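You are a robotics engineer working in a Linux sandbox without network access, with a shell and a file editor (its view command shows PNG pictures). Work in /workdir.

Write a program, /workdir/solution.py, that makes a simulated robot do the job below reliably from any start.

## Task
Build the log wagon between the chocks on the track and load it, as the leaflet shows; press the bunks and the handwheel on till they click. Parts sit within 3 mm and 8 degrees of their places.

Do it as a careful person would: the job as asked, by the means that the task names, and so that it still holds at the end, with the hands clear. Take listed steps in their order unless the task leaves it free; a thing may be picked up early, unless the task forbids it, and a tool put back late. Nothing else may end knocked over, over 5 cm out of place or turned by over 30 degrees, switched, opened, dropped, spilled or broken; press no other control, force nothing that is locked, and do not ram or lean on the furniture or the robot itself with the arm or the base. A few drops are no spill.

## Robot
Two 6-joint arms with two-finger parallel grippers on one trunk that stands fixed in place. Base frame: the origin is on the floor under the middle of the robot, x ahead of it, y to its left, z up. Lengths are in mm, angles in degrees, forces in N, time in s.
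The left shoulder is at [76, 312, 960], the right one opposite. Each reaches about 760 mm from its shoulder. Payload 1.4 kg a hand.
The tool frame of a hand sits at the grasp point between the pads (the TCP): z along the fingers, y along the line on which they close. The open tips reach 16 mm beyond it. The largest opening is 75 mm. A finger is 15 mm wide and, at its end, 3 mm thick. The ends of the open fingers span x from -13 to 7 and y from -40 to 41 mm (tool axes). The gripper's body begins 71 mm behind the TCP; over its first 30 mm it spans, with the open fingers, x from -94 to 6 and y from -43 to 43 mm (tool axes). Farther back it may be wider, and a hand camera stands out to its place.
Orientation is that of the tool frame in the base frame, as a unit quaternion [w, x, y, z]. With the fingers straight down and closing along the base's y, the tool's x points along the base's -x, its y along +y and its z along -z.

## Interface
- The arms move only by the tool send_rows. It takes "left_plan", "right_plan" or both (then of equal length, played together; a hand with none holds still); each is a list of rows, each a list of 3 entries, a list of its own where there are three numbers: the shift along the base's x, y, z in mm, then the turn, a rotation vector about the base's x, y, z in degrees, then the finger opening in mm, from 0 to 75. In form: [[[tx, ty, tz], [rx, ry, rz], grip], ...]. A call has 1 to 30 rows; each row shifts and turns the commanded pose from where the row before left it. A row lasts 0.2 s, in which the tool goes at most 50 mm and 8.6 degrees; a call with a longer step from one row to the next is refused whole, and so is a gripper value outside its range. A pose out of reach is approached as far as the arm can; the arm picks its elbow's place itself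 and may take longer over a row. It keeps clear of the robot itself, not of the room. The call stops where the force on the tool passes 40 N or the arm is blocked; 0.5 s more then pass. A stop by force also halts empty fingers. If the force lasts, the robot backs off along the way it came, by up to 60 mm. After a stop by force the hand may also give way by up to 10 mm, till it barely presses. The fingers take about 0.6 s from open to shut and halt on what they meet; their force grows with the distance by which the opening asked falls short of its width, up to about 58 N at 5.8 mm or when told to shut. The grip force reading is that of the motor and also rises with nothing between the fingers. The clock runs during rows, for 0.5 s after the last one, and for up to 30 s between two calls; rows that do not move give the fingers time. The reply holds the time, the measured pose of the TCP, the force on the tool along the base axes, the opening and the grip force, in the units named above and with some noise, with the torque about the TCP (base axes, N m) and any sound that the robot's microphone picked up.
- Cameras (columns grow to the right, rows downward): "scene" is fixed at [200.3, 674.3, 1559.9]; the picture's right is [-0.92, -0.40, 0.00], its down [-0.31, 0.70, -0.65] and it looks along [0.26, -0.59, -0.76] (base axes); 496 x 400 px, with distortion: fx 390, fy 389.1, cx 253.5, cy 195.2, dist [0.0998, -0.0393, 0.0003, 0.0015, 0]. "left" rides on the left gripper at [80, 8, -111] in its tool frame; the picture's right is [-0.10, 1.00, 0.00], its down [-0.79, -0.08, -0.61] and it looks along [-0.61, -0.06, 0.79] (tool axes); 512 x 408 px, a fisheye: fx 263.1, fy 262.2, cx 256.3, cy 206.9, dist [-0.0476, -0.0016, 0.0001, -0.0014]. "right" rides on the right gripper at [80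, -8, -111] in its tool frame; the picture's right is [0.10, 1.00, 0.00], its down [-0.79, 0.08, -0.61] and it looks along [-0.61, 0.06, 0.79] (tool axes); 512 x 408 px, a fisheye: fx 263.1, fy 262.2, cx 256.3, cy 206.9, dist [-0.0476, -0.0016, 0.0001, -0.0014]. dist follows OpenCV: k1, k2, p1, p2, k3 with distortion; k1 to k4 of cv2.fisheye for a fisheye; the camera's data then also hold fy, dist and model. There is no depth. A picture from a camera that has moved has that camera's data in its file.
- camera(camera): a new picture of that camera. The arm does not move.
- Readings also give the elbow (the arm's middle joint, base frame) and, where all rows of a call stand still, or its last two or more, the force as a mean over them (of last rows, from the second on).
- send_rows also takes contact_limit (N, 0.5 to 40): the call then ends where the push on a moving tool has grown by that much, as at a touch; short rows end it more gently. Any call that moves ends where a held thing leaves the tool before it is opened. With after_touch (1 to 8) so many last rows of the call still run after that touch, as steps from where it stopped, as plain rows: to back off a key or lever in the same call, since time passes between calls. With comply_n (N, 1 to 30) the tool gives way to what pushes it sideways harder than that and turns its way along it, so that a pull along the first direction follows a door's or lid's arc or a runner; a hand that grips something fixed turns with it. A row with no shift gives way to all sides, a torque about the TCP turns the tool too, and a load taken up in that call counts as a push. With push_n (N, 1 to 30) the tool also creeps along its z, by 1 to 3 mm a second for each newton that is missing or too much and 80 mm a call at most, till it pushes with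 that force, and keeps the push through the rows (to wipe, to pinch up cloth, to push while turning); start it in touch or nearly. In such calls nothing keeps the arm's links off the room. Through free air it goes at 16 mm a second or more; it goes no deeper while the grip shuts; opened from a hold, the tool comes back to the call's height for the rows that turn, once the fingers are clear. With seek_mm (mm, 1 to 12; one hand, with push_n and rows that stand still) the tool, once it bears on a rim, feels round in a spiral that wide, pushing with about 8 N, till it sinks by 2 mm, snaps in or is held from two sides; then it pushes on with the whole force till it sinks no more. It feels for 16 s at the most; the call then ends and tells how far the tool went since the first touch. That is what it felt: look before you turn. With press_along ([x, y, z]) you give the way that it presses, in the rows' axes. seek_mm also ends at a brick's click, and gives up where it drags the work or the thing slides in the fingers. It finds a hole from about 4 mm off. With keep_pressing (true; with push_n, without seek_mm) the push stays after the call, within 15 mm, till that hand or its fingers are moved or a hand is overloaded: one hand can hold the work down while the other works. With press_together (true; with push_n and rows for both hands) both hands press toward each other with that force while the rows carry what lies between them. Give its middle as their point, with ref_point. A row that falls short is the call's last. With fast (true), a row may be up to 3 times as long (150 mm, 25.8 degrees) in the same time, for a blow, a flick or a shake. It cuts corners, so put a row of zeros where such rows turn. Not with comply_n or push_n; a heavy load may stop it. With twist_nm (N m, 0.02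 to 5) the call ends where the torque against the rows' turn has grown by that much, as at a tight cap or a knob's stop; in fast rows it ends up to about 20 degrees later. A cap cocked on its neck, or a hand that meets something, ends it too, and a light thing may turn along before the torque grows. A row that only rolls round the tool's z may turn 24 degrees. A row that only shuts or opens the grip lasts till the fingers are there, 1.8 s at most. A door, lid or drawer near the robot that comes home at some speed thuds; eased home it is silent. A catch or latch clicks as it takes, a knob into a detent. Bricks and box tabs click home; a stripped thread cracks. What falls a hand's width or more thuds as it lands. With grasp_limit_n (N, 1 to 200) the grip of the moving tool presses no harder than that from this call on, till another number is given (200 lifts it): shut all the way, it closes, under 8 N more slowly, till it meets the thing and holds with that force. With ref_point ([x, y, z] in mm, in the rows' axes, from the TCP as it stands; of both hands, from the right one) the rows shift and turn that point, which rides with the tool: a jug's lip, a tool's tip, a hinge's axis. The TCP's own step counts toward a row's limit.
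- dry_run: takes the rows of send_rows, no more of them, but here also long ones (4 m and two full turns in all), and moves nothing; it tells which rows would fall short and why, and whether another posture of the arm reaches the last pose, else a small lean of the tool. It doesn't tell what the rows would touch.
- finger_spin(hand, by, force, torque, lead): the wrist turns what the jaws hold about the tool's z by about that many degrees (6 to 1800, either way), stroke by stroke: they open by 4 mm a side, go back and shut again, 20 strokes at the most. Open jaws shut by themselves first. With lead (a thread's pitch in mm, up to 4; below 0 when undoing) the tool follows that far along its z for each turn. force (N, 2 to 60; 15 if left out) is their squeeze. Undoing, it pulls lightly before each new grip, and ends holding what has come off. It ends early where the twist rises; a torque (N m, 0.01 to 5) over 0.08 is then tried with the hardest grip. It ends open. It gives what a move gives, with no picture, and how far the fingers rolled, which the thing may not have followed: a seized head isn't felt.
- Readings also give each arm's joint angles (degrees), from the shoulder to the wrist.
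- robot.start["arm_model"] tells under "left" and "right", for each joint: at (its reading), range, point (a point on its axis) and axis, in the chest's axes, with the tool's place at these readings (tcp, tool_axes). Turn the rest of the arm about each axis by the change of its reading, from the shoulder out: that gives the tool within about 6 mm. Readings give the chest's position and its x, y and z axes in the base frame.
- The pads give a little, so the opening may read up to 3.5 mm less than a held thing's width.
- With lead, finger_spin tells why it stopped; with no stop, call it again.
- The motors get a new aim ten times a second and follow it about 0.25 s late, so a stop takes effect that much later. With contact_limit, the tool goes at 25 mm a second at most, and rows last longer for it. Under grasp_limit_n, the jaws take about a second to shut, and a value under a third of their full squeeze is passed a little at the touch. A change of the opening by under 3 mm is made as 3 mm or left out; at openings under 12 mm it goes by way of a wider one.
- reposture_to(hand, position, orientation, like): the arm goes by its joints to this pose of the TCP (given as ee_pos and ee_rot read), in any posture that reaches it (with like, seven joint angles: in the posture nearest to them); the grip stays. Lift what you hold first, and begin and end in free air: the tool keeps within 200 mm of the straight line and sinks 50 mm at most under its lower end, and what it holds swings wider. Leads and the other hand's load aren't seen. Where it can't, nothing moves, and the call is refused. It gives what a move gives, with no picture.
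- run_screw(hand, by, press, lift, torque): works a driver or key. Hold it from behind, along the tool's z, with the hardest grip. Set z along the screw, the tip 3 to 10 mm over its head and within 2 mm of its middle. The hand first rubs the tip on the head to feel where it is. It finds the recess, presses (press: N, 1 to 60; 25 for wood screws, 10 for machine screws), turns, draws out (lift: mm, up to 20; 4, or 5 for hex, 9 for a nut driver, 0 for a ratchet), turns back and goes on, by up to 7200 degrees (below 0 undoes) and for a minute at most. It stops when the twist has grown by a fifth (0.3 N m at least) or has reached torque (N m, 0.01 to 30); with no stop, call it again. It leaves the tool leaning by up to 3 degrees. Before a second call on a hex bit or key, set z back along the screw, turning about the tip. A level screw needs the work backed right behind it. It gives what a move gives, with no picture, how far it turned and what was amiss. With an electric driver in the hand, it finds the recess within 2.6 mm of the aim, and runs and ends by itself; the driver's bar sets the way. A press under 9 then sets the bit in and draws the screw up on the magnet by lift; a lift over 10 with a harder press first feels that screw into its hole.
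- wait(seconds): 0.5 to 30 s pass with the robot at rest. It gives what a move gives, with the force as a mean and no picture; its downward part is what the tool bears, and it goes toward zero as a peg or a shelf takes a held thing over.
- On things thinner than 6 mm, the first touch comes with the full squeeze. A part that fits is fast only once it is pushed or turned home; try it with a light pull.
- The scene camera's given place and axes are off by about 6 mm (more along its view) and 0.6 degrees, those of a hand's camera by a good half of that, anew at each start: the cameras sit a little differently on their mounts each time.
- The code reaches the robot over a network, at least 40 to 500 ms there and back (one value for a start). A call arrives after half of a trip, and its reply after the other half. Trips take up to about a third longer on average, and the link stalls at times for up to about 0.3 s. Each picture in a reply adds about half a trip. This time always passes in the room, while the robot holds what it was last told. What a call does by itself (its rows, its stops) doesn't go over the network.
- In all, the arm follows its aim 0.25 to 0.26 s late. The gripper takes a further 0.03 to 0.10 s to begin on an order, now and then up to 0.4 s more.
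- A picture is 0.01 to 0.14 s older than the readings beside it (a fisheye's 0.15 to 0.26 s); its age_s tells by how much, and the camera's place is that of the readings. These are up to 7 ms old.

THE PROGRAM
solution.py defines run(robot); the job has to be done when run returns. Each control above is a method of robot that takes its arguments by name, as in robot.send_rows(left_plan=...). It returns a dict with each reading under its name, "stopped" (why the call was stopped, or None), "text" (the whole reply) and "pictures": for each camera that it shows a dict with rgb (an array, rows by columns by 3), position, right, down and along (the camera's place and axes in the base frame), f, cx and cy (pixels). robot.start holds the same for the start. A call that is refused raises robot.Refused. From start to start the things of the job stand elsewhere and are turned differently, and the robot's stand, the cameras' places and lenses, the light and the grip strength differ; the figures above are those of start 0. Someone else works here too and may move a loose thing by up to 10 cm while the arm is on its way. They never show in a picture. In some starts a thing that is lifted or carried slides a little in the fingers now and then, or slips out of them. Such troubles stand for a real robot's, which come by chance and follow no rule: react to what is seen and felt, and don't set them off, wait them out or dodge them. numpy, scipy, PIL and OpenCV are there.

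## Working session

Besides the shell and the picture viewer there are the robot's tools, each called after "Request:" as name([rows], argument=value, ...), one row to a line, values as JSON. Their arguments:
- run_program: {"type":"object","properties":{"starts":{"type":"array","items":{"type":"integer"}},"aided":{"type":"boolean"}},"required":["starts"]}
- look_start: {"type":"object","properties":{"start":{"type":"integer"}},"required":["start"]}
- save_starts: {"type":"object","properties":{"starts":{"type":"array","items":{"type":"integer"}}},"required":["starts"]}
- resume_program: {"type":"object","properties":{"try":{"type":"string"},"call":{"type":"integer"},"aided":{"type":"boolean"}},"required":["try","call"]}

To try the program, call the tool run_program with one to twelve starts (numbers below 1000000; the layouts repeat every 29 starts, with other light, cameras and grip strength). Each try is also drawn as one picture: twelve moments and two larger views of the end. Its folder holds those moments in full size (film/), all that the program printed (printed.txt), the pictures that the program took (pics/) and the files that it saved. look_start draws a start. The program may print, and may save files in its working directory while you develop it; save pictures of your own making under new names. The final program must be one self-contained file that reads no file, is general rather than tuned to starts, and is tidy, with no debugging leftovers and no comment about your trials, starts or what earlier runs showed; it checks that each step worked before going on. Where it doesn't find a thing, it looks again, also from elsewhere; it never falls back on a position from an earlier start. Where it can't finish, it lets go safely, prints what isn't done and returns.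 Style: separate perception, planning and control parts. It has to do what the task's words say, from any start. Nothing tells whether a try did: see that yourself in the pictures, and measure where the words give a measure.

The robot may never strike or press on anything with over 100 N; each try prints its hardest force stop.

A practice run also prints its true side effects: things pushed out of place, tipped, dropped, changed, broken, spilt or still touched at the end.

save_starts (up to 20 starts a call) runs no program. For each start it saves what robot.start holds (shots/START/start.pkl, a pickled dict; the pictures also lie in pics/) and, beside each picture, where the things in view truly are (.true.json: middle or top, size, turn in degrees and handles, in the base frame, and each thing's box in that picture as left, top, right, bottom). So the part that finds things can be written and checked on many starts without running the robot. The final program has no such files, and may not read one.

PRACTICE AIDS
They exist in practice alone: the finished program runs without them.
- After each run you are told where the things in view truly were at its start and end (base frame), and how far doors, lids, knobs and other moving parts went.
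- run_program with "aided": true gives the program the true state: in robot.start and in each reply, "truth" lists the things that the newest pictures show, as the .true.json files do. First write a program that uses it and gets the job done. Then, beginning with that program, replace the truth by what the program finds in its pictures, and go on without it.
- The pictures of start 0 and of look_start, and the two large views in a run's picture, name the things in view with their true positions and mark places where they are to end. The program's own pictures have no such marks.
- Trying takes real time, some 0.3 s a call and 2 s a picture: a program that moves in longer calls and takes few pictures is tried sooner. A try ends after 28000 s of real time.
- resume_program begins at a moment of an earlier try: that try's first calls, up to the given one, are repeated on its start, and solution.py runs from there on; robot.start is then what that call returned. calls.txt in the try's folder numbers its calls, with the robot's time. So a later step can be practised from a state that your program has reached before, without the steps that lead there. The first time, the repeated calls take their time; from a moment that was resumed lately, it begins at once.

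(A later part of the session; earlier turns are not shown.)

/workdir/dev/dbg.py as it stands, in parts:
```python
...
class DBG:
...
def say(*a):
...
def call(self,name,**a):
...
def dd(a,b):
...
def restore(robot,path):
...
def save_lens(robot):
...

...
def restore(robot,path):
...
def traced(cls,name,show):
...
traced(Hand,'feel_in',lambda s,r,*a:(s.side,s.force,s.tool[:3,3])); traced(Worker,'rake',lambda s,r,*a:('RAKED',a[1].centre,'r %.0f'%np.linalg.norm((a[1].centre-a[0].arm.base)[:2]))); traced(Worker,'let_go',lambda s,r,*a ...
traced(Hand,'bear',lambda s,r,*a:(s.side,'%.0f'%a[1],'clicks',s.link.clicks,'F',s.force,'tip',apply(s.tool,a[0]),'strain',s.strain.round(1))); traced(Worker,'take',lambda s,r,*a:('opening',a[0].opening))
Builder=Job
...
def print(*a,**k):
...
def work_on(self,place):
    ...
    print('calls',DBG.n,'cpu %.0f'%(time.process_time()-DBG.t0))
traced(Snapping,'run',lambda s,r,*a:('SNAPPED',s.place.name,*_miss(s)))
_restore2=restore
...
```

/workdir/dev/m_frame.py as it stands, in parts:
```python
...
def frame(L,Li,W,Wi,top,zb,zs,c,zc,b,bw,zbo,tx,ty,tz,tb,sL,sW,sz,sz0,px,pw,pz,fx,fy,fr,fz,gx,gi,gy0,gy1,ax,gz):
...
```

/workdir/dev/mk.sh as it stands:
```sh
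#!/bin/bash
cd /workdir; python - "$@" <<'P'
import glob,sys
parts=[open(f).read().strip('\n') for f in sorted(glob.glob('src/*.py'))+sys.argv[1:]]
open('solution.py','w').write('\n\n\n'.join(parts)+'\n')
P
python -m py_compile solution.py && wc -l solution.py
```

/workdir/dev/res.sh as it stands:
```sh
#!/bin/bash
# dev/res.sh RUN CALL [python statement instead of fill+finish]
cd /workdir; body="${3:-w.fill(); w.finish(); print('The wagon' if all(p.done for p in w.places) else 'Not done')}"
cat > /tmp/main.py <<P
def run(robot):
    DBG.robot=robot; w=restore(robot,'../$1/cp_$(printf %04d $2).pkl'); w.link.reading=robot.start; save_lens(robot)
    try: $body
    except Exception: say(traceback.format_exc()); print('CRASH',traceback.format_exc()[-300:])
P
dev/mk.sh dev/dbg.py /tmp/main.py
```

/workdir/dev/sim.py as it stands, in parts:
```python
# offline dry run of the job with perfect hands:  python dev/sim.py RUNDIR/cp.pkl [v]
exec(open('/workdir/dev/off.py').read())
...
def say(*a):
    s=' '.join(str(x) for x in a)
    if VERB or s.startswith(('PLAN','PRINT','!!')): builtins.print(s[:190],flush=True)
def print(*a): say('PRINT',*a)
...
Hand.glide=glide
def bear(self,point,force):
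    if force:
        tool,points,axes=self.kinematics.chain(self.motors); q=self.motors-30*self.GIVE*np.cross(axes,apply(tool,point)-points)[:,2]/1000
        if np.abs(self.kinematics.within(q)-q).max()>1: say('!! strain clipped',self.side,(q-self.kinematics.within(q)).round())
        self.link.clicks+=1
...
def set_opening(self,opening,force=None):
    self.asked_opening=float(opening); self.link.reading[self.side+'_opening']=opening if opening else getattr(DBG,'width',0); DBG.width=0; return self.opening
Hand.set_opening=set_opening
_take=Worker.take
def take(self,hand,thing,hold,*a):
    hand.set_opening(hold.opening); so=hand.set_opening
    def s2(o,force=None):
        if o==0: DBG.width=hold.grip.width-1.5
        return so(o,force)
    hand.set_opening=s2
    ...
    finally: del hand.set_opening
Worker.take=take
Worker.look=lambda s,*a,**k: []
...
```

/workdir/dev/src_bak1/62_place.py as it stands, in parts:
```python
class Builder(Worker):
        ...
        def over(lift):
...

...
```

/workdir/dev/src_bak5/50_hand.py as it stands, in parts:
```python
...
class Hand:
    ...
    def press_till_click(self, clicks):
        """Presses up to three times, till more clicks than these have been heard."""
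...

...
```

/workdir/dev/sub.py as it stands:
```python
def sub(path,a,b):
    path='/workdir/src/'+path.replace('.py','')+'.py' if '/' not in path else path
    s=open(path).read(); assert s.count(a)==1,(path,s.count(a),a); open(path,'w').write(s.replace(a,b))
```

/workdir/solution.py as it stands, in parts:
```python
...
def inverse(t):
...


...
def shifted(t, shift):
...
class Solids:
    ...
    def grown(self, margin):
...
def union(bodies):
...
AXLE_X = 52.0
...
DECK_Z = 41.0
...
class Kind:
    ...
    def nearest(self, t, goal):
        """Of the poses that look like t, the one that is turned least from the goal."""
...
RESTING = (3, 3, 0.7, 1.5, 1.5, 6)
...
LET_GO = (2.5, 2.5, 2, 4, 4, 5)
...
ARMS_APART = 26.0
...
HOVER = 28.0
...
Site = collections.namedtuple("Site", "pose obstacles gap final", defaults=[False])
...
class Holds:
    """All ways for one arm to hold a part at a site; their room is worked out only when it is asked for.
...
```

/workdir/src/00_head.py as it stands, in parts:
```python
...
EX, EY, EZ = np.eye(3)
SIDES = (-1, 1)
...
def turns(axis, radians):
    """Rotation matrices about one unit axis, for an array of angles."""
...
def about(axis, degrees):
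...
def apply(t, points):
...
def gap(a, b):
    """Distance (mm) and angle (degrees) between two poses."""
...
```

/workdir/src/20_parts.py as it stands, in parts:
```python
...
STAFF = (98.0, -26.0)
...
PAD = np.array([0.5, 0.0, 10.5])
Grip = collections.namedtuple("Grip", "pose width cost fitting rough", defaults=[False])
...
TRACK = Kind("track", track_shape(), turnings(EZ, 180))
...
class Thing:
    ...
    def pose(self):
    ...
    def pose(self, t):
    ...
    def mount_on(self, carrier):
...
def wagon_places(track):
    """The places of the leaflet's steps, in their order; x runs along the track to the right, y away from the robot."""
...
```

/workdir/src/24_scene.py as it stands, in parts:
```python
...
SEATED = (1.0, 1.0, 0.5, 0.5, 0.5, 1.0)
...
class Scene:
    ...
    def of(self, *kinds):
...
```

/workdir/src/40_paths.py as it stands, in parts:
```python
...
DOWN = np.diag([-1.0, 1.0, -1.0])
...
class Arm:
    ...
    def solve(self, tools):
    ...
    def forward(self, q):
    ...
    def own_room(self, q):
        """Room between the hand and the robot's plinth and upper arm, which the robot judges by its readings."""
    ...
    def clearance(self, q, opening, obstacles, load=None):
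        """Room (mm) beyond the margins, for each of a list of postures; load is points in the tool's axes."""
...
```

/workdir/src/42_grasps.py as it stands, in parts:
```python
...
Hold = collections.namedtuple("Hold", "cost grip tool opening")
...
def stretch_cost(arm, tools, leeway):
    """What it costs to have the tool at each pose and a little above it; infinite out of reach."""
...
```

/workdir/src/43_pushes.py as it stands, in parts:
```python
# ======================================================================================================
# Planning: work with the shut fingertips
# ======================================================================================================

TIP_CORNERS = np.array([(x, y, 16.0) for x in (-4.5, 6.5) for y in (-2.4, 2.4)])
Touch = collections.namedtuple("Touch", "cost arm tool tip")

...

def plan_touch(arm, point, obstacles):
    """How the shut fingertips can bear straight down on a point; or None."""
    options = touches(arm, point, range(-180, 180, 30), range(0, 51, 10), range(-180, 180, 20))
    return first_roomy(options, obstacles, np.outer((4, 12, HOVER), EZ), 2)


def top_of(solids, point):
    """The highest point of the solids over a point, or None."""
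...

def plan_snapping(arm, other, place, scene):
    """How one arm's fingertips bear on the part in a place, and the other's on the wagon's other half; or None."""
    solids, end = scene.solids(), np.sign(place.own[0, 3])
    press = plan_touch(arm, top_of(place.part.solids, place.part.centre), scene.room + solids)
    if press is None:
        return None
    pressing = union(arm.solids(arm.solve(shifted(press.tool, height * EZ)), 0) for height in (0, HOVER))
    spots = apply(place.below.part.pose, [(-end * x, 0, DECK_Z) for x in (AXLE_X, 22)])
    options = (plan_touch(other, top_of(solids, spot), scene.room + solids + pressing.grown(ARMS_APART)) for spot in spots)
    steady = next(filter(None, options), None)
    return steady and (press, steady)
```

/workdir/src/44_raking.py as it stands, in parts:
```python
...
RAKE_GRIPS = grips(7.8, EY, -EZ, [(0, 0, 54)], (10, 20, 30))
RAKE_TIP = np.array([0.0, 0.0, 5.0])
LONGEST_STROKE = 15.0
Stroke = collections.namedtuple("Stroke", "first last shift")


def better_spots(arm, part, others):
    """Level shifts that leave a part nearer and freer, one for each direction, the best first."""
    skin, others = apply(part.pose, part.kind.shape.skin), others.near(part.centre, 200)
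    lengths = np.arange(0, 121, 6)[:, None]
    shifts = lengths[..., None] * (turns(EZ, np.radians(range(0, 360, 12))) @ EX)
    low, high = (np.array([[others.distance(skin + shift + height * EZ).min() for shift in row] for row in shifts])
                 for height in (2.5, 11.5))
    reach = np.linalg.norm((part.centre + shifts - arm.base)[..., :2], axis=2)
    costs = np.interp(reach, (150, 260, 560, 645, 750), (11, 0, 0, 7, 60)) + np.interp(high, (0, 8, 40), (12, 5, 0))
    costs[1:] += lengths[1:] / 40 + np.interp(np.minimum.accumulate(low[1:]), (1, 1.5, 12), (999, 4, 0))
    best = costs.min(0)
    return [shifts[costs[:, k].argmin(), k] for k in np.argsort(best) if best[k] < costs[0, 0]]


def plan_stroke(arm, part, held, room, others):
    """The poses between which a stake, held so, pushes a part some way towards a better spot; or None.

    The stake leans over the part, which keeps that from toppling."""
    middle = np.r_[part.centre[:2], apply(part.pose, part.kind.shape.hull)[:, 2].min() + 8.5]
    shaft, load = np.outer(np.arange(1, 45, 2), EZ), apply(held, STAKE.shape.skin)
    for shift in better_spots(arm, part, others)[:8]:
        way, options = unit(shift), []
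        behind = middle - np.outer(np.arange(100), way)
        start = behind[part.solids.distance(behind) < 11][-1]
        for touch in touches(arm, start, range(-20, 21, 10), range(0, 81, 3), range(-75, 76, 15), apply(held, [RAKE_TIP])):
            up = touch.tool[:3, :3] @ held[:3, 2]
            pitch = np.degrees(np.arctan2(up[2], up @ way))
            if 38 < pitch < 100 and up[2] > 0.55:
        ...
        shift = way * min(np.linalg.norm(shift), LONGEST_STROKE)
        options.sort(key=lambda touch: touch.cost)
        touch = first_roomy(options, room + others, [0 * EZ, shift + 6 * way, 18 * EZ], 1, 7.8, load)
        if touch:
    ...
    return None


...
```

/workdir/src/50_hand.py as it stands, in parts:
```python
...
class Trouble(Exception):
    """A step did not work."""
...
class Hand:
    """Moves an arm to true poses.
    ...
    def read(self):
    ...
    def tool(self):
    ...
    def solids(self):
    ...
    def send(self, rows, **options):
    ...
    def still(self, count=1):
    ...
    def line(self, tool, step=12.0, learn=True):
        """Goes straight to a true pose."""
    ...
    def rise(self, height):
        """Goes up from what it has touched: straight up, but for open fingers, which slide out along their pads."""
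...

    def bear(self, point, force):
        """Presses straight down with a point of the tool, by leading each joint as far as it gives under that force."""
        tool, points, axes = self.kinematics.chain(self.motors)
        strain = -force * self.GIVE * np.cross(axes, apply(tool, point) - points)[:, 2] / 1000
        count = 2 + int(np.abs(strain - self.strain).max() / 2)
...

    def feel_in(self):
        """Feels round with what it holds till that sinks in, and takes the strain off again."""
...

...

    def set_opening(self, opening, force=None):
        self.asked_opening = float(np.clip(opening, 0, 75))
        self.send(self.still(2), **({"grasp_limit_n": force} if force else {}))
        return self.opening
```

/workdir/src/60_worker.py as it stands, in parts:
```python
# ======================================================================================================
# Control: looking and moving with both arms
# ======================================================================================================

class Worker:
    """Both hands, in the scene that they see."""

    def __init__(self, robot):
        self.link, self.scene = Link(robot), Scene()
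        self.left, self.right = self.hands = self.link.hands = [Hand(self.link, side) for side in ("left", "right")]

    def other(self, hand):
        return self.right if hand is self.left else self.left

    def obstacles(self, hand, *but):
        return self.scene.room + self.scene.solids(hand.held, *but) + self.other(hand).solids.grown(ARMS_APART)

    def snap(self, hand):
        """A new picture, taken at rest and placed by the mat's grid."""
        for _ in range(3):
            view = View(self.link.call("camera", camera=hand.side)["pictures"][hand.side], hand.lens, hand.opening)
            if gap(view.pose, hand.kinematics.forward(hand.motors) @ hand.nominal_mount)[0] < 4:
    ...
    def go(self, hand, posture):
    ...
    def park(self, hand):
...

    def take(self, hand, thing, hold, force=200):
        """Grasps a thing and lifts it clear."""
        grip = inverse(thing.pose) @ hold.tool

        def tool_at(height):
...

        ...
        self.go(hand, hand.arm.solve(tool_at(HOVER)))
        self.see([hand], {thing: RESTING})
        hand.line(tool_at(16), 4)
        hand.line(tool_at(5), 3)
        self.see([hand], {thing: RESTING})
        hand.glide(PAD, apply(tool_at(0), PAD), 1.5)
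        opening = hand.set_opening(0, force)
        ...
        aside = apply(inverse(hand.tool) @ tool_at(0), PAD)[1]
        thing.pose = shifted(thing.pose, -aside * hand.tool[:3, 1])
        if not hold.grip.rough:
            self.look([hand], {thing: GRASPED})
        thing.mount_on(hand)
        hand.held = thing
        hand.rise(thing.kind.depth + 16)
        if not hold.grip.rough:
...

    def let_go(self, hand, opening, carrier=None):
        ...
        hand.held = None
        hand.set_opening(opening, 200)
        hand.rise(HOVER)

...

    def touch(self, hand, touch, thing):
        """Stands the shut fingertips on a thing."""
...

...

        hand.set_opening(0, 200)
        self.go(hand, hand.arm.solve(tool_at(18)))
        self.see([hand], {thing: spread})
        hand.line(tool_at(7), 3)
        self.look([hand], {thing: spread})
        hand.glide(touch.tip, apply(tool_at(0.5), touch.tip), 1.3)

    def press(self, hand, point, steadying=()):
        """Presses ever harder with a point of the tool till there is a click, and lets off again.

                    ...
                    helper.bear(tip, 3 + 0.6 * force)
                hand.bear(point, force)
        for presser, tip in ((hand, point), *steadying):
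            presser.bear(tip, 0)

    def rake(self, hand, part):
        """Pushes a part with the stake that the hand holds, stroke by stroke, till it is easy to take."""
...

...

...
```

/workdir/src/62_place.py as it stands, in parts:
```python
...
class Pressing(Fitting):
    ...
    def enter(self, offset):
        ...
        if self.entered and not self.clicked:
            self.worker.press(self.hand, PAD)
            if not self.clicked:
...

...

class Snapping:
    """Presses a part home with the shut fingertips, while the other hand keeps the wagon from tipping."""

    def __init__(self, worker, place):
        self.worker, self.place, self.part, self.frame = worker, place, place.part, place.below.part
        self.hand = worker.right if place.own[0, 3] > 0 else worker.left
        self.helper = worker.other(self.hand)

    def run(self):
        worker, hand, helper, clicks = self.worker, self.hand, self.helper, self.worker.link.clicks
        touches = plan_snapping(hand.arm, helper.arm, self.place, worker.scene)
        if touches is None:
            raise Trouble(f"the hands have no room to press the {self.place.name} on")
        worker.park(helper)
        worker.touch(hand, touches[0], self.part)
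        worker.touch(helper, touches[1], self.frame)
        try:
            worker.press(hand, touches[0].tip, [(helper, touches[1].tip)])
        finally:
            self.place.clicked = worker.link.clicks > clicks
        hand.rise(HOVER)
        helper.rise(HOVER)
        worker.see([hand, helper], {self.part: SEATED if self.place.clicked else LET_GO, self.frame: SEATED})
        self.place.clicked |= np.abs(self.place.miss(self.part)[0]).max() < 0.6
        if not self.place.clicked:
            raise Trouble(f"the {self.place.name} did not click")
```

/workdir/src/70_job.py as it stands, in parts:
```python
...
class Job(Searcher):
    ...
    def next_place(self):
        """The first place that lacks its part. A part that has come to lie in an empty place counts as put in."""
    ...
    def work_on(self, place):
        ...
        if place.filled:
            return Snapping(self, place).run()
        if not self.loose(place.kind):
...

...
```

```bash
cd /workdir && cat > /tmp/e1.py <<'P'
exec(open('/workdir/dev/sub.py').read())
s=open('src/43_pushes.py').read()
i=s.index('def plan_touch')
head=s[:i].rstrip('\n')
j=head.index('TIP_CORNERS')
body=head[j:].replace('TIP_CORNERS = np.array([(x, y, 16.0) for x in (-4.5, 6.5) for y in (-2.4, 2.4)])\n','')
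r=open('src/44_raking.py').read()
r=r.replace('''Stroke = collections.namedtuple("Stroke", "first last shift")
''','''Stroke = collections.namedtuple("Stroke", "first last shift")
Touch = collections.namedtuple("Touch", "cost tool")


def touches(arm, point, tip):
    """Ways to have a tip, given in the tool's axes, at a point, with what their lean and the arm's stretch cost."""
    bearing = np.degrees(np.arctan2(*(point - arm.base)[1::-1]))
    yaw, lean, roll = np.radians(list(itertools.product(bearing + np.arange(-20, 21, 10), range(0, 81, 3), range(-75, 76, 15)))).T
    tools = np.tile(np.eye(4), (len(yaw), 1, 1))
    tools[:, :3, :3] = turns(EZ, yaw) @ turns(EY, -lean) @ DOWN @ turns(EZ, roll)
    tools[:, :3, 3] = point - tools[:, :3, :3] @ tip
    q = arm.solve(tools)
    spare = arm.spare(q)
    costs = (lean / 0.45) ** 2 + (np.maximum(16 - spare, 0) / 9) ** 2 + (np.maximum(q[:, 0] - 45, 0) / 12) ** 2
    return [Touch(costs[k], tools[k]) for k in np.nonzero((spare > -3) & (q[:, 0] < 67))[0]]


def first_roomy(arm, options, obstacles, shifts, load):
    """The first of the touches that has room with a stake in the hand at each of these shifts, or None."""
    for first in range(0, len(options), 60):
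        left = options[first:first + 60]
        for shift in shifts:
            if left:
                q = arm.solve(pose(shift) @ np.array([touch.tool for touch in left]))
                fine = (arm.clearance(q, RAKE_GRIPS[0].width, obstacles, load) > 1) & (arm.spare(q) > -4)
                left = list(itertools.compress(left, fine))
        if left:
            return left[0]
    return None
''')
r=r.replace("touches(arm, start, range(-20, 21, 10), range(0, 81, 3), range(-75, 76, 15), apply(held, [RAKE_TIP]))","touches(arm, start, apply(held, RAKE_TIP))")
r=r.replace("first_roomy(options, room + others, [0 * EZ, shift + 6 * way, 18 * EZ], 1, 7.8, load)","first_roomy(arm, options, room + others, [0 * EZ, shift + 6 * way, 18 * EZ], load)")
open('src/44_raking.py','w').write(r)
open('src/43_pushes.py','w').write('''# ======================================================================================================
# Planning: squeezing the handwheel on
# ======================================================================================================

SQUEEZE_BACK = 36.0
SQUEEZES = [Grip(pose((*STAFF, 50.8), about(EZ, heading) @ np.array([side * EY, side * EZ, EX]).T) @ pose((-0.5, 0, -8)), 55.5, 0.0, True)
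            for heading in range(0, 360, 10) for side in SIDES]


def plan_squeeze(arm, frame, obstacles):
    """How an arm can come in level, with one finger over the handwheel's hub and one under the frame; or None."""
    tools, opening = frame.pose @ np.array([grip.pose for grip in SQUEEZES]), 70.0
    way = [tools @ pose(-back * EZ) for back in np.linspace(0, SQUEEZE_BACK, 5)]
    costs = np.max([stretch_cost(arm, leg, 0) for leg in way], 0)
    near = np.nonzero(costs < np.inf)[0]
    if len(near):
        rooms = np.min([arm.clearance(arm.solve(leg[near]), opening, obstacles) for leg in way], 0)
        costs[near] += np.where(rooms > 1, (np.maximum(6 - rooms, 0) / 2) ** 2, np.inf)
    k = costs.argmin()
    return Hold(costs[k], SQUEEZES[k], tools[k], opening) if costs[k] < np.inf else None
''')
s=open('src/62_place.py').read()
i=s.index('class Snapping')
s=s[:i]+'''class Squeezing:
    """Presses the handwheel home between the pads, which keeps it straight and does not tip the wagon."""

    def __init__(self, worker, place):
        self.worker, self.place, self.part, self.frame = worker, place, place.part, place.below.part
        obstacles = worker.scene.room + worker.scene.solids()
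        options = [(plan_squeeze(hand.arm, self.frame, obstacles), hand) for hand in worker.hands]
        options = [option for option in options if option[0]]
        if not options:
            raise Trouble(f"no hand has room to press the {place.name} on")
        self.hold, self.hand = min(options, key=lambda option: option[0].cost)

    def tool_at(self, back):
        return self.frame.pose @ self.hold.grip.pose @ pose(-back * EZ)

    def see(self):
        self.worker.see([self.hand], {self.frame: SEATED, self.part: SEATED})

    def run(self):
        worker, hand, clicks = self.worker, self.hand, self.worker.link.clicks
        worker.park(worker.other(hand))
        hand.set_opening(self.hold.opening)
        worker.go(hand, hand.arm.solve(self.tool_at(SQUEEZE_BACK)))
        try:
            for back in (26, 12, 0):
                self.see()
                hand.line(self.tool_at(back), 3)
            for force in (35, 200):
                if worker.link.clicks == clicks:
                    hand.set_opening(0, force)
        finally:
            self.place.clicked = worker.link.clicks > clicks
            hand.set_opening(self.hold.opening, 200)
            hand.line(self.tool_at(SQUEEZE_BACK), 4, learn=False)
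        self.see()
        if not self.place.clicked:
            raise Trouble(f"the {self.place.name} did not click")
'''
open('src/62_place.py','w').write(s)
sub('70_job','return Snapping(self, place).run()','return Squeezing(self, place).run()')
s=open('src/60_worker.py').read()
i=s.index('    def touch(');j=s.index('    def rake(')
s=s[:i]+s[j:]
open('src/60_worker.py','w').write(s)
sub('50_hand','''    def feel_in(self):''','''    def press_till_click(self):
        """Presses ever harder with what it holds, and lets off again. The jolt of the click may stop the arm."""
        clicks, force = self.link.clicks, 0.0
        with contextlib.suppress(Trouble):
            while self.link.clicks == clicks and force < 36 and np.linalg.norm(self.force) < 34:
                force += np.clip((35 - np.linalg.norm(self.force)) / 2, 2, 6)
                self.bear(force)
        self.bear(0)

    def feel_in(self):''')
sub('50_hand','''    def bear(self, point, force):
        """Presses straight down with a point of the tool, by leading each joint as far as it gives under that force."""''','''    def bear(self, force):
        """Presses straight down with the pads, by leading each joint as far as it gives under that force."""''')
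sub('50_hand','apply(tool, point) - points)[:, 2] / 1000','apply(tool, PAD) - points)[:, 2] / 1000')
sub('62_place','self.worker.press(self.hand, PAD)','self.hand.press_till_click()')
s=open('dev/dbg.py').read()
s=s.replace("traced(Snapping,","traced(Squeezing,").replace("(s.side,'%.0f'%a[1],'clicks',s.link.clicks,'F',s.force,'tip',apply(s.tool,a[0]),","(s.side,'%.0f'%a[0],'clicks',s.link.clicks,'F',s.force,'tip',apply(s.tool,PAD),")
s+='''
traced(Squeezing,'__init__',lambda s,r,*a:('PLAN squeeze',s.hand.side,'cost %.1f'%s.hold.cost,'z',s.hold.tool[:3,2],'x',s.hold.tool[:3,0],'q',s.hand.arm.solve(s.hold.tool).round()))
traced(Squeezing,'see',lambda s,r,*a:('off',dd(s.hand.tool,s.tool_at(0)),s.hand.force))
_so=Hand.set_opening
def set_opening(self,opening,force=None):
    r=_so(self,opening,force)
    if force and force<200 or opening==0 and r>45: say('   set_opening',opening,force,'->',r,self.link.reading[self.side+'_finger_force'],'clicks',self.link.clicks,self.force)
    return r
Hand.set_opening=set_opening
'''
open('dev/dbg.py','w').write(s)
s=open('dev/sim.py').read()
s=s.replace("def bear(self,point,force):","def bear(self,force):").replace("apply(tool,point)-points","apply(tool,PAD)-points")
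s=s.replace("DBG.width=0; return self.opening","DBG.width=0; self.link.clicks+=force==35; return self.opening")
s=s.replace("s.startswith(('PLAN','PRINT','!!'))","s.startswith(('PLAN','PRINT','!!')) or 'PLAN squeeze' in s")
open('dev/sim.py','w').write(s)
P
python3 /tmp/e1.py; git mv 2>/dev/null; mv src/43_pushes.py src/43_squeezing.py; dev/res.sh 049_start24 788 "w.work_on(w.next_place())"; cat dev/off.py | head -20
cat > /tmp/t1.py <<'P'
exec(open('/workdir/dev/off.py').read())
for cp in open('/tmp/cps.txt').read().split():
    w=restore(None,cp)
    if not hasattr(w.scene,'wall'): w.scene.wall=w.scene.of(TRACK)[0].pose[1,3]-617; w.scene.headroom=0
    if not w.places: w.places=wagon_places(w.scene.of(TRACK)[0])
    for p in w.places[:8]:
        c=[t for t in w.scene.of(p.kind) if not t.carrier]
        if not c: continue
        p.part=c[0]; p.part.pose=p.over(); p.part.mount_on(p.below.part)
    ob=w.scene.room+w.scene.solids(); out=[]
    for h in w.hands:
        t0=time.process_time(); r=plan_squeeze(h.arm,w.places[2].part,ob)
        out.append('%s none'%h.side if r is None else '%s %.1f z%s x%s q%s room %.1f'%(h.side,r.cost,r.tool[:2,2],r.tool[:2,0].round(),h.arm.solve(r.tool).round(),h.arm.clearance(h.arm.solve(r.tool)[None],70,ob)[0]))
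    builtins.print(cp[5:16],w.scene.of(TRACK)[0].pose[:2,3].round(),*out)
P
python3 /tmp/t1.py 2>&1 | tail -30 | cut -c1-250
```

```text
3103 solution.py
exec(open('/workdir/dev/data.py').read())
exec(open('/workdir/dev/dbg.py').read())
sys.tracebacklimit=6
print=builtins.print
def say(*a): builtins.print(*a)
def checkpoint(w,name): pass
040_start0/ [584. 103.] left 1.0 z[0.98 0.17] x[-0.  1.] q[ 48.  75.  83. -68. 148. -90.] room 5.8 right 1.5 z[1. 0.] x[ 0. -1.] q[ 47.  71.  94. -75. 137. -90.] room 5.8
040_start1/ [484.  50.] left none right none
040_start2/ [446. 145.] left none right none
040_start3/ [599.  45.] left 0.2 z[ 0.98 -0.17] x[0. 1.] q[ 47.  74.  84. -69. 127. -90.] room 5.8 right 2.0 z[1. 0.] x[ 0. -1.] q[ 42.  69. 101. -80. 132. -90.] room 5.8
040_start4/ [421.  97.] left none right none
040_start5/ [534.  99.] left 3.0 z[ 1. -0.] x[0. 1.] q[ 51.  69. 102. -81. 141. -90.] room 5.8 right 1.9 z[ 1. -0.] x[-0. -1.] q[ 51.  69. 100. -79. 141. -90.] room 5.8
040_start6/ [540. 154.] left 2.7 z[0.99 0.17] x[-0.  1.] q[ 48.  68. 104. -82. 148. -90.] room 5.8 right 2.3 z[ 1. -0.] x[-0. -1.] q[ 56.  71.  91. -73. 146. -90.] room 5.8
040_start9/ [484.  48.] left none right none
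040_start10 [577.  94.] left 1.2 z[1. 0.] x[-0.  1.] q[ 47.  71.  93. -74. 137. -90.] room 5.8 right 0.8 z[1. 0.] x[ 0. -1.] q[ 47.  72.  91. -73. 137. -90.] room 5.8
040_start13 [534. 101.] left 3.0 z[0.98 0.17] x[-0.  1.] q[ 53.  71.  94. -75. 153. -90.] room 5.8 right 2.6 z[1. 0.] x[ 0. -1.] q[ 52.  69. 101. -80. 142. -90.] room 5.8
040_start24 [603. 149.] left 0.1 z[0.98 0.17] x[-0.  1.] q[ 43.  72.  90. -72. 143. -90.] room 5.8 right 0.5 z[ 1. -0.] x[-0. -1.] q[ 50.  77.  78. -65. 140. -90.] room 5.8
040_start26 [455. -13.] left none right none
035_start7/ [593. 148.] left 0.3 z[0.98 0.17] x[-0.  1.] q[ 43.  72.  92. -74. 143. -90.] room 5.8 right 0.2 z[0.98 0.17] x[ 0. -1.] q[ 48.  74.  85. -69. 128. -90.] room 5.8
035_start8/ [535.  -2.] left 1.7 z[ 0.98 -0.17] x[0. 1.] q[ 57.  74.  85. -69. 137. -90.] room 5.8 right none
035_start11 [583.  51.] left 0.5 z[ 1. -0.] x[0. 1.] q[ 50.  76.  80. -66. 140. -90.] room 5.8 right 3.9 z[ 1. -0.] x[-0. -1.] q[ 43.  68. 104. -82. 133. -90.] room 5.8
035_start14 [540. 149.] left 2.5 z[0.98 0.17] x[-0.  1.] q[ 48.  68. 104. -82. 148. -90.] room 5.8 right 1.5 z[ 1. -0.] x[-0. -1.] q[ 55.  73.  87. -71. 145. -90.] room 5.8
035_start22 [534. 151.] left 3.4 z[0.98 0.17] x[-0.  1.] q[ 49.  68. 105. -83. 149. -90.] room 5.8 right 1.5 z[ 1. -0.] x[-0. -1.] q[ 55.  73.  87. -70. 145. -90.] room 5.8
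035_start23 [573.   2.] left 0.9 z[ 0.98 -0.17] x[0. 1.] q[ 53.  76.  77. -64. 133. -90.] room 5.8 right none
035_start28 [420.  -3.] left none right none
```

```bash
cd /workdir && cat > /tmp/t2.py <<'P'
exec(open('/workdir/dev/off.py').read())
for cp in ('runs/040_start1/cp_0056.pkl','runs/040_start4/cp_0057.pkl','runs/040_start26/cp_0056.pkl'):
    w=restore(None,cp)
    for p in w.places[:8]:
        c=[t for t in w.scene.of(p.kind) if not t.carrier]
        if not c: continue
        p.part=c[0]; p.part.pose=p.over(); p.part.mount_on(p.below.part)
    ob=w.scene.room+w.scene.solids(); fr=w.places[2].part
    print(cp, w.scene.of(TRACK)[0].pose[:2,3], w.left.kinematics.limits.tolist(), np.abs(w.left.kinematics.links))
    for h in w.hands:
        for g in SQUEEZES[::2]:
            t=fr.pose@g.pose; q=h.arm.solve(t); qb=h.arm.solve(t@pose(-30*EZ)); sp=min(h.arm.spare(q),h.arm.spare(qb))
            if sp>-22 and gap(h.arm.forward(q),t)[0]<1: print(h.side,'heading %.0f'%np.degrees(np.arctan2(t[1,2],t[0,2])),q.round(),qb.round(),'spare %.0f'%sp,'room %.1f'%h.arm.clearance(q[None],70,ob)[0],'own %.0f'%h.arm.own_room(np.array([q,qb])).min())
P
python3 /tmp/t2.py 2>&1 | tail -90 | cut -c1-200
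```

```text
runs/040_start1/cp_0056.pkl [484.13  50.18] [[-148.0, 173.0], [-88.0, 118.0], [2.0, 175.0], [-88.0, 88.0], [2.0, 178.0], [-118.0, 118.0]] [264.05 252.24]
left heading -90 [ 21.  72.  91. -73.  21.  90.] [ 18.  71.  94. -75.  18.  90.] spare -2 room -38.8 own 142
left heading -80 [ 22.  69. 101. -80.  32.  90.] [ 19.  68. 105. -83.  29.  90.] spare 5 room -41.2 own 142
left heading -70 [ 24.  67. 109. -86.  44.  90.] [ 21.  65. 114. -90.  41.  90.] spare -2 room -41.2 own 136
left heading -60 [ 27.  65. 116. -91.  57.  90.] [ 24.  64. 122. -96.  54.  90.] spare -9 room -24.1 own 106
left heading -50 [ 30.  64. 121. -95.  70.  90.] [  28.   64.  128. -101.   68.   90.] spare -14 room -17.9 own 75
left heading -40 [ 35.  64. 124. -98.  84.  90.] [  34.   64.  131. -105.   84.   90.] spare -17 room -12.6 own 49
left heading -30 [  39.   64.  126. -100.   99.   90.] [  40.   64.  133. -106.  100.   90.] spare -19 room -7.5 own 27
left heading -20 [ 45.  64. 126. -99. 115.  90.] [  47.   64.  132. -106.  117.   90.] spare -18 room -5.6 own 11
left heading -10 [ 49.  64. 123. -97. 129.  90.] [  53.   64.  129. -102.  133.   90.] spare -15 room 0.7 own 0
left heading -0 [ 54.  65. 119. -94. 144.  90.] [ 57.  64. 123. -97. 147.  90.] spare -10 room 5.8 own -6
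left heading 10 [ 57.  66. 113. -89. 157.  90.] [ 61.  65. 116. -91. 161.  90.] spare -4 room 5.8 own -6
left heading 20 [ 59.  67. 106. -83. 169.  90.] [ 63.  67. 107. -84. 173.  90.] spare -13 room 5.8 own -2
left heading -100 [ 21.  76.  80. -66.  11.  90.] [ 18.  75.  81. -67.   8.  90.] spare -12 room -42.4 own 142
right heading -30 [ 54.  72.  93. -74. 174. -90.] [ 58.  71.  93. -75. 178. -90.] spare -15 room -7.5 own 56
right heading -20 [ 54.  69. 102. -81. 164. -90.] [ 58.  68. 105. -83. 168. -90.] spare -6 room -5.6 own 34
right heading -10 [ 54.  66. 111. -88. 154. -90.] [ 57.  66. 115. -90. 157. -90.] spare -0 room 0.7 own 16
right heading -0 [ 52.  65. 119. -94. 142. -90.] [ 56.  64. 123. -98. 146. -90.] spare -8 room 5.8 own 3
right heading 10 [  50.   64.  126. -100.  130.  -90.] [  53.   64.  131. -105.  133.  -90.] spare -15 room 5.8 own -5
right heading 20 [  46.   64.  131. -105.  116.  -90.] [  49.   64.  137. -111.  119.  -90.] spare -21 room 5.8 own -8
right heading 70 [  19.   64.  132. -106.   39.  -90.] [  14.   64.  136. -110.   34.  -90.] spare -20 room 6.0 own 63
right heading 80 [  15.   64.  127. -101.   25.  -90.] [  10.   64.  130. -104.   20.  -90.] spare -14 room 6.0 own 94
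right heading 90 [ 12.  65. 121. -95.  12. -90.] [  8.  64. 122. -96.   8. -90.] spare -15 room 3.5 own 111
runs/040_start4/cp_0057.pkl [421.24  96.59] [[-148.0, 173.0], [-88.0, 118.0], [2.0, 175.0], [-88.0, 88.0], [2.0, 178.0], [-118.0, 118.0]] [264.04 252.22]
left heading -90 [ 18.  65. 114. -89.  18.  90.] [ 14.  64. 116. -91.  14.  90.] spare -7 room -38.9 own 118
left heading -80 [ 19.  63. 122. -95.  29.  90.] [ 15.  63. 125. -98.  25.  90.] spare -15 room -41.2 own 93
left heading 20 [ 64.  63. 126. -98. 174.  90.] [ 69.  62. 126. -97. 179.  91.] spare -20 room -37.3 own -60
left heading -100 [ 18.  67. 105. -82.   8.  90.] [ 14.  67. 106. -83.   4.  90.] spare -15 room -42.1 own 141
right heading -20 [ 65.  69. 100. -79. 175. -90.] [ 69.  69. 100. -80. 179. -91.] spare -19 room -5.6 own -23
right heading -10 [ 65.  67. 109. -85. 165. -90.] [ 69.  66. 110. -87. 169. -90.] spare -9 room -13.9 own -39
right heading 0 [ 65.  65. 117. -92. 155. -90.] [ 69.  64. 120. -94. 159. -90.] spare -8 room -24.9 own -50
right heading 10 [ 63.  64. 124. -98. 143. -90.] [  67.   64.  128. -102.  147.  -90.] spare -16 room -31.6 own -56
right heading 100 [  21.   64.  126. -100.   11.  -90.] [  16.   64.  127. -101.    6.  -90.] spare -15 room -1.7 own 97
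runs/040_start26/cp_0056.pkl [455.25 -13.19] [[-148.0, 173.0], [-88.0, 118.0], [2.0, 175.0], [-88.0, 88.0], [2.0, 178.0], [-118.0, 118.0]] [263.98 252.22]
left heading -90 [ 29.  72.  90. -72.  29.  90.] [ 26.  70.  95. -75.  26.  90.] spare 10 room -38.9 own 142
left heading -80 [ 31.  69. 100. -79.  41.  90.] [ 28.  67. 105. -83.  38.  90.] spare 10 room -41.2 own 135
left heading -70 [ 33.  67. 108. -84.  53.  90.] [ 30.  65. 114. -89.  50.  90.] spare 4 room -41.2 own 113
left heading -60 [ 36.  65. 114. -89.  66.  90.] [ 34.  64. 121. -95.  64.  90.] spare -2 room -24.0 own 83
left heading -50 [ 40.  64. 118. -92.  80.  90.] [ 39.  63. 125. -99.  79.  90.] spare -6 room -17.9 own 53
left heading -40 [ 45.  64. 120. -94.  95.  90.] [  45.   63.  127. -101.   95.   90.] spare -8 room -12.6 own 28
left heading -30 [ 49.  64. 120. -94. 109.  90.] [  51.   63.  127. -101.  111.   90.] spare -8 room -7.5 own 7
left heading -20 [ 54.  64. 119. -93. 124.  90.] [ 57.  63. 125. -98. 127.  90.] spare -6 room -5.7 own -9
left heading -10 [ 58.  65. 115. -90. 138.  90.] [ 62.  64. 120. -94. 142.  90.] spare -1 room 0.6 own -20
left heading 0 [ 62.  66. 110. -86. 152.  90.] [ 65.  65. 113. -89. 155.  90.] spare 1 room -1.4 own -27
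left heading 10 [ 64.  68. 102. -80. 164.  90.] [ 68.  67. 105. -82. 168.  90.] spare -11 room -3.7 own -29
left heading -110 [ 29.  81.  66. -57.   9.  90.] [ 26.  81.  67. -58.   6.  90.] spare -11 room -41.6 own 142
left heading -100 [ 29.  76.  79. -65.  19.  90.] [ 25.  75.  83. -67.  15.  90.] spare -1 room -42.2 own 142
right heading -20 [ 57.  64. 122. -96. 167. -90.] [ 62.  64. 124. -97. 172. -90.] spare -12 room -5.6 own -27
right heading -10 [  57.   63.  130. -103.  157.  -90.] [  62.   63.  132. -106.  162.  -90.] spare -19 room -19.0 own -43
right heading 100 [  4.  73.  88. 109.   6.  90.] [ -1.  73.  87. 110.  11.  90.] spare -21 room -49.4 own 126
```

```bash
cd /workdir && mkdir -p dev/pinch && cp src/43_squeezing.py src/62_place.py dev/pinch/ && rm src/43_squeezing.py && cp dev/src_bak5/43_pushes.py dev/src_bak5/44_raking.py src/ && cat > /tmp/e1.py <<'P'
exec(open('/workdir/dev/sub.py').read())
old=open('runs/055_start24/solution.py').read()
def cut(a,b): i=old.index(a); return old[i:old.index(b,i)]
s=open('src/43_pushes.py').read()
s=s[:s.index('def plan_snapping')]+'''def plan_snapping(arm, other, place, scene):
    """How one arm holds the part in a place, and how the other's fingertips bear on the wagon's other half; or None."""
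    part, solids = place.part, scene.solids()
    ways = [grip for grip in part.kind.grips if grip.fitting]
    holds = Holds(arm, part.kind, Site(place.over(1), scene.room + scene.solids(part), 5), ways, leeway=1.0)
    spots = apply(place.below.part.pose, [(-np.sign(place.own[0, 3]) * x, 0, DECK_Z) for x in (AXLE_X, 22)])
    for hold in sorted(filter(None, map(holds.best, range(len(ways)))), key=lambda hold: hold.cost + hold.grip.cost)[:6]:
        pressing = union(arm.solids(arm.solve(shifted(hold.tool, height * EZ)), hold.opening) for height in (0, HOVER))
        for spot in spots:
            touch = plan_touch(other, top_of(solids, spot), scene.room + solids + pressing.grown(ARMS_APART))
            if touch:
                return hold, touch
    return None
'''
s=s.replace("# Planning: work with the shut fingertips","# Planning: steadying the wagon with the shut fingertips")
open('src/43_pushes.py','w').write(s)
s=open('src/62_place.py').read()
s=s[:s.index('class Squeezing')]+'''class Snapping:
    """Grasps a part that sits loosely in its place and presses it home, while the other hand keeps the wagon from tipping."""

    def __init__(self, worker, place):
        self.worker, self.place, self.part, self.frame = worker, place, place.part, place.below.part
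        self.hand = worker.right if place.own[0, 3] > 0 else worker.left
        self.helper = worker.other(self.hand)

    def run(self):
        worker, hand, helper, clicks = self.worker, self.hand, self.helper, self.worker.link.clicks
        plan = plan_snapping(hand.arm, helper.arm, self.place, worker.scene)
        if plan is None:
            raise Trouble(f"the hands have no room to press the {self.place.name} on")
        hold, touch = plan
        self.part.pose = self.part.kind.nearest(self.part.pose, hold.tool @ inverse(hold.grip.pose))
        worker.park(hand)
        worker.touch(helper, touch, self.frame)
        worker.grasp(hand, self.part, hold)
        worker.press(hand, [(helper, touch.tip)])
        self.place.clicked = worker.link.clicks > clicks
        hand.set_opening(hold.opening)
        hand.rise(HOVER)
        helper.rise(HOVER)
        worker.see([hand, helper], {self.part: SEATED if self.place.clicked else LET_GO, self.frame: SEATED})
        if not self.place.clicked:
            raise Trouble(f"the {self.place.name} did not click")
'''
open('src/62_place.py','w').write(s)
sub('70_job','return Squeezing(self, place).run()','return Snapping(self, place).run()')
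sub('60_worker','    def rake(',cut('    def touch(self, hand','    def rake(').replace('def press(self, hand, point, steadying=())','def press(self, hand, steadying=())').replace('Presses ever harder with a point of the tool till','Presses ever harder with what a hand grips till').replace('hand.bear(point, force)','hand.bear(PAD, force)').replace('((hand, point), *steadying)','((hand, PAD), *steadying)')+'    def rake(')
s=open('src/50_hand.py').read()
i=s.index('    def bear(');j=s.index('    def feel_in(')
s=s[:i]+cut('    def bear(self, point, force):\n        """','    def feel_in(')+s[j:]
open('src/50_hand.py','w').write(s)
sub('62_place','self.hand.press_till_click()','self.worker.press(self.hand)')
sub('60_worker','''    def take(self, hand, thing, hold, force=200):
        """Grasps a thing and lifts it clear."""
        grip = inverse(thing.pose) @ hold.tool
''','''    def grasp(self, hand, thing, hold):
        """Shuts the fingers on a thing."""
        grip, spread = inverse(thing.pose) @ hold.tool, SEATED if thing.carrier else RESTING
''')
sub('60_worker','''        self.see([hand], {thing: RESTING})
        hand.line(tool_at(16), 4)
        hand.line(tool_at(5), 3)
        self.see([hand], {thing: RESTING})
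''','''        self.see([hand], {thing: spread})
        hand.line(tool_at(16), 4)
        hand.line(tool_at(5), 3)
        self.see([hand], {thing: spread})
''')
sub('60_worker','hand.set_opening(0, force)','hand.set_opening(0)')
sub('60_worker','''        thing.pose = shifted(thing.pose, -aside * hand.tool[:3, 1])
''','''        thing.pose = shifted(thing.pose, -aside * hand.tool[:3, 1])

    def take(self, hand, thing, hold):
        """Grasps a thing and lifts it clear."""
        self.grasp(hand, thing, hold)
''')
sub('60_worker','hand.set_opening(opening, 200)','hand.set_opening(opening)')
sub('60_worker','hand.set_opening(0, 200)','hand.set_opening(0)')
sub('50_hand','''    def set_opening(self, opening, force=None):
        self.asked_opening = float(np.clip(opening, 0, 75))
        self.send(self.still(2), **({"grasp_limit_n": force} if force else {}))
''','''    def set_opening(self, opening):
        self.asked_opening = float(np.clip(opening, 0, 75))
        self.send(self.still(2), grasp_limit_n=200)
''')
s=open('dev/dbg.py').read()
s=s[:s.index("traced(Squeezing,'__init__'")]
s=s.replace("traced(Squeezing,","traced(Snapping,").replace("(s.side,'%.0f'%a[0],'clicks',s.link.clicks,'F',s.force,'tip',apply(s.tool,PAD),","(s.side,'%.0f'%a[1],'clicks',s.link.clicks,'F',s.force,'tip',apply(s.tool,a[0]),")
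s+='''_ps=plan_snapping
def plan_snapping(arm,other,*a):
    t0=time.process_time(); r=_ps(arm,other,*a)
    say('PLAN snapping',r and ('cost %.1f %.1f'%(r[0].cost,r[1].cost),r[0].tool[:3,2].round(2).tolist(),r[1].tool[:3,2].round(2).tolist(),apply(r[1].tool,r[1].tip).round().tolist()),'%.1fs'%(time.process_time()-t0)); return r
'''
open('dev/dbg.py','w').write(s)
s=open('dev/sim.py').read()
s=s.replace("def bear(self,force):","def bear(self,point,force):").replace("apply(tool,PAD)-points","apply(tool,point)-points").replace("self.link.clicks+=force==35; ","")
s=s.replace("_take=Worker.take\ndef take(","_take=Worker.grasp\ndef take(").replace("Worker.take=take","Worker.grasp=take").replace("so(o,force)","so(o)").replace("def set_opening(self,opening,force=None)","def set_opening(self,opening)")
open('dev/sim.py','w').write(s)
P
python3 /tmp/e1.py; grep -n "set_opening(" src/*.py; grep -n "grasp_limit" dev/src_bak*/50_hand.py | head; sed -n '/def touch/,/def rake/p' src/60_worker.py
```

```text
src/50_hand.py:230:    def set_opening(self, opening):
src/60_worker.py:97:        hand.set_opening(hold.opening)
src/60_worker.py:104:        opening = hand.set_opening(0)
src/60_worker.py:125:        hand.set_opening(opening)
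src/60_worker.py:152:            hand.set_opening(hand.opening + 10)
src/60_worker.py:170:        hand.set_opening(0)
src/62_place.py:160:        hand.set_opening(hold.opening)
dev/src_bak1/50_hand.py:201:        self.send(self.still(2), **({"grasp_limit_n": force} if force else {}))
dev/src_bak2/50_hand.py:208:        self.send(self.still(2), **({"grasp_limit_n": force} if force else {}))
dev/src_bak3/50_hand.py:226:        self.send(self.still(2), **({"grasp_limit_n": force} if force else {}))
dev/src_bak4/50_hand.py:236:        self.send(self.still(2), **({"grasp_limit_n": force} if force else {}))
dev/src_bak5/50_hand.py:229:        self.send(self.still(2), **({"grasp_limit_n": force} if force else {}))
    def touch(self, hand, touch, thing):
        """Stands the shut fingertips on a thing."""
        point, spread = apply(inverse(thing.pose) @ touch.tool, touch.tip), SEATED if thing.carrier else RESTING

        def tool_at(height):
            return shifted(touch.tool, apply(thing.pose, point) - apply(touch.tool, touch.tip) + height * EZ)

        hand.set_opening(0)
        self.go(hand, hand.arm.solve(tool_at(18)))
        self.see([hand], {thing: spread})
        hand.line(tool_at(7), 3)
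        self.look([hand], {thing: spread})
        hand.glide(touch.tip, apply(tool_at(0.5), touch.tip), 1.3)

    def press(self, hand, steadying=()):
        """Presses ever harder with what a hand grips till there is a click, and lets off again.

        Other hands, each with a point of its tool, steady the work meanwhile. The jolt of the click may stop the arm."""
        clicks, force = self.link.clicks, 0.0
        with contextlib.suppress(Trouble):
            while self.link.clicks == clicks and force < 36 and np.linalg.norm(hand.force) < 34:
                force += np.clip((35 - np.linalg.norm(hand.force)) / 2, 2, 6)
                for helper, tip in steadying:
                    helper.bear(tip, 3 + 0.6 * force)
                hand.bear(PAD, force)
        for presser, tip in ((hand, PAD), *steadying):
            presser.bear(tip, 0)

    def rake(self, hand, part):
```

```bash
cd /workdir && cat > /tmp/e1.py <<'P'
exec(open('/workdir/dev/sub.py').read())
sub('50_hand','self.send(self.still(2), grasp_limit_n=200)','self.send(self.still(2))')
sub('62_place','''        self.part.pose = self.part.kind.nearest(self.part.pose, hold.tool @ inverse(hold.grip.pose))
''','')
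sub('62_place','''        plan = plan_snapping(hand.arm''','''        self.part.pose = self.place.over(1)
        plan = plan_snapping(hand.arm''')
sub('43_pushes','Site(place.over(1), scene.room','Site(part.pose, scene.room')
P
python3 /tmp/e1.py
cat > /tmp/main.py <<'P'
def run(robot):
    DBG.robot=robot; w=restore(robot,'../049_start24/cp_0788.pkl'); w.link.reading=robot.start; save_lens(robot)
    _b=Hand.bear
    def bear(self,point,force):
        try: _b(self,point,force)
        finally:
            r=w.link.call('camera',camera='right') if self is w.right else {}
            if r: say('   TRUTH',[(t['name'][:5],t['centre'],t['tilt'],t['yaw'],t['foot_top_z']) for t in r.get('truth',[]) if t['name'] in ('brake handwheel','wagon frame')])
    Hand.bear=bear
    try: w.work_on(w.next_place())
    except Exception: say(traceback.format_exc()[-300:])
P
dev/mk.sh dev/dbg.py /tmp/main.py
```

```text
3134 solution.py
```

Request:
resume_program(try="049_start24", call=788, aided=true)

```text
start 24: the program ran to its end; ended at 1253 s after 46 calls; force stops 0; side effects: none; picture: runs/056_start24/film.png
truly, at the start (base frame, mm): wheelset middle [417.0, -25.0, 764.0], turned -129.0 degrees; wheelset middle [447.0, -132.0, 768.0], turned -86.0 degrees; wagon frame middle [526.0, 453.0, 785.0], turned 0.0 degrees; knuckle coupler middle [557.0, 365.0, 756.0], turned -90.0 degrees; knuckle coupler middle [776.0, 391.0, 748.0], turned -51.0 degrees; stake middle [403.0, 366.0, 783.0], turned -90.0 degrees; stake middle [440.0, 365.0, 783.0], turned -90.0 degrees; stake middle [477.0, 365.0, 783.0], turned -90.0 degrees; stake middle [514.0, 365.0, 783.0], turned -90.0 degrees; log middle [644.0, -132.0, 765.0], turned -86.0 degrees;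 log middle [588.0, -136.0, 765.0], turned -86.0 degrees; log middle [532.0, -140.0, 765.0], turned -86.0 degrees; log bunk middle [451.0, -186.0, 757.0], turned -86.0 degrees; log bunk middle [454.0, -234.0, 757.0], turned -86.0 degrees; brake handwheel middle [702.0, 370.0, 748.0], turned -144.0 degrees; wheel and log board middle [530.0, -140.0, 748.0], turned -86.0 degrees
truly, at the end (base frame, mm): wheelset middle [586.0, 202.0, 784.0], turned -90.0 degrees; wheelset middle [586.0, 98.0, 784.0], turned -90.0 degrees; wagon frame middle [587.0, 149.0, 810.0], turned -90.0 degrees; knuckle coupler middle [587.0, 275.0, 803.0], turned 90.0 degrees; knuckle coupler middle [587.0, 24.0, 803.0], turned -90.0 degrees; stake middle [403.0, 366.0, 783.0], turned -90.0 degrees; stake middle [440.0, 365.0, 783.0], turned -178.0 degrees; stake middle [477.0, 365.0, 783.0], turned -90.0 degrees; stake middle [514.0, 365.0, 783.0], turned -90.0 degrees; log middle [644.0, -132.0, 765.0], turned -86.0 degrees; log middle [588.0, -136.0, 765.0], turned -86.0 degrees; log middle [532.0, -140.0, 765.0], turned -86.0 degrees; log bunk middle [587.0, 97.0, 823.0], turned -90.0 degrees; log bunk middle [587.0, 201.0, 823.0], turned 90.0 degrees; brake handwheel middle [561.0, 51.0, 845.0], turned -133.0 degrees; chocked track middle [585.0, 150.0, 758.0], turned -90.0 degrees
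```

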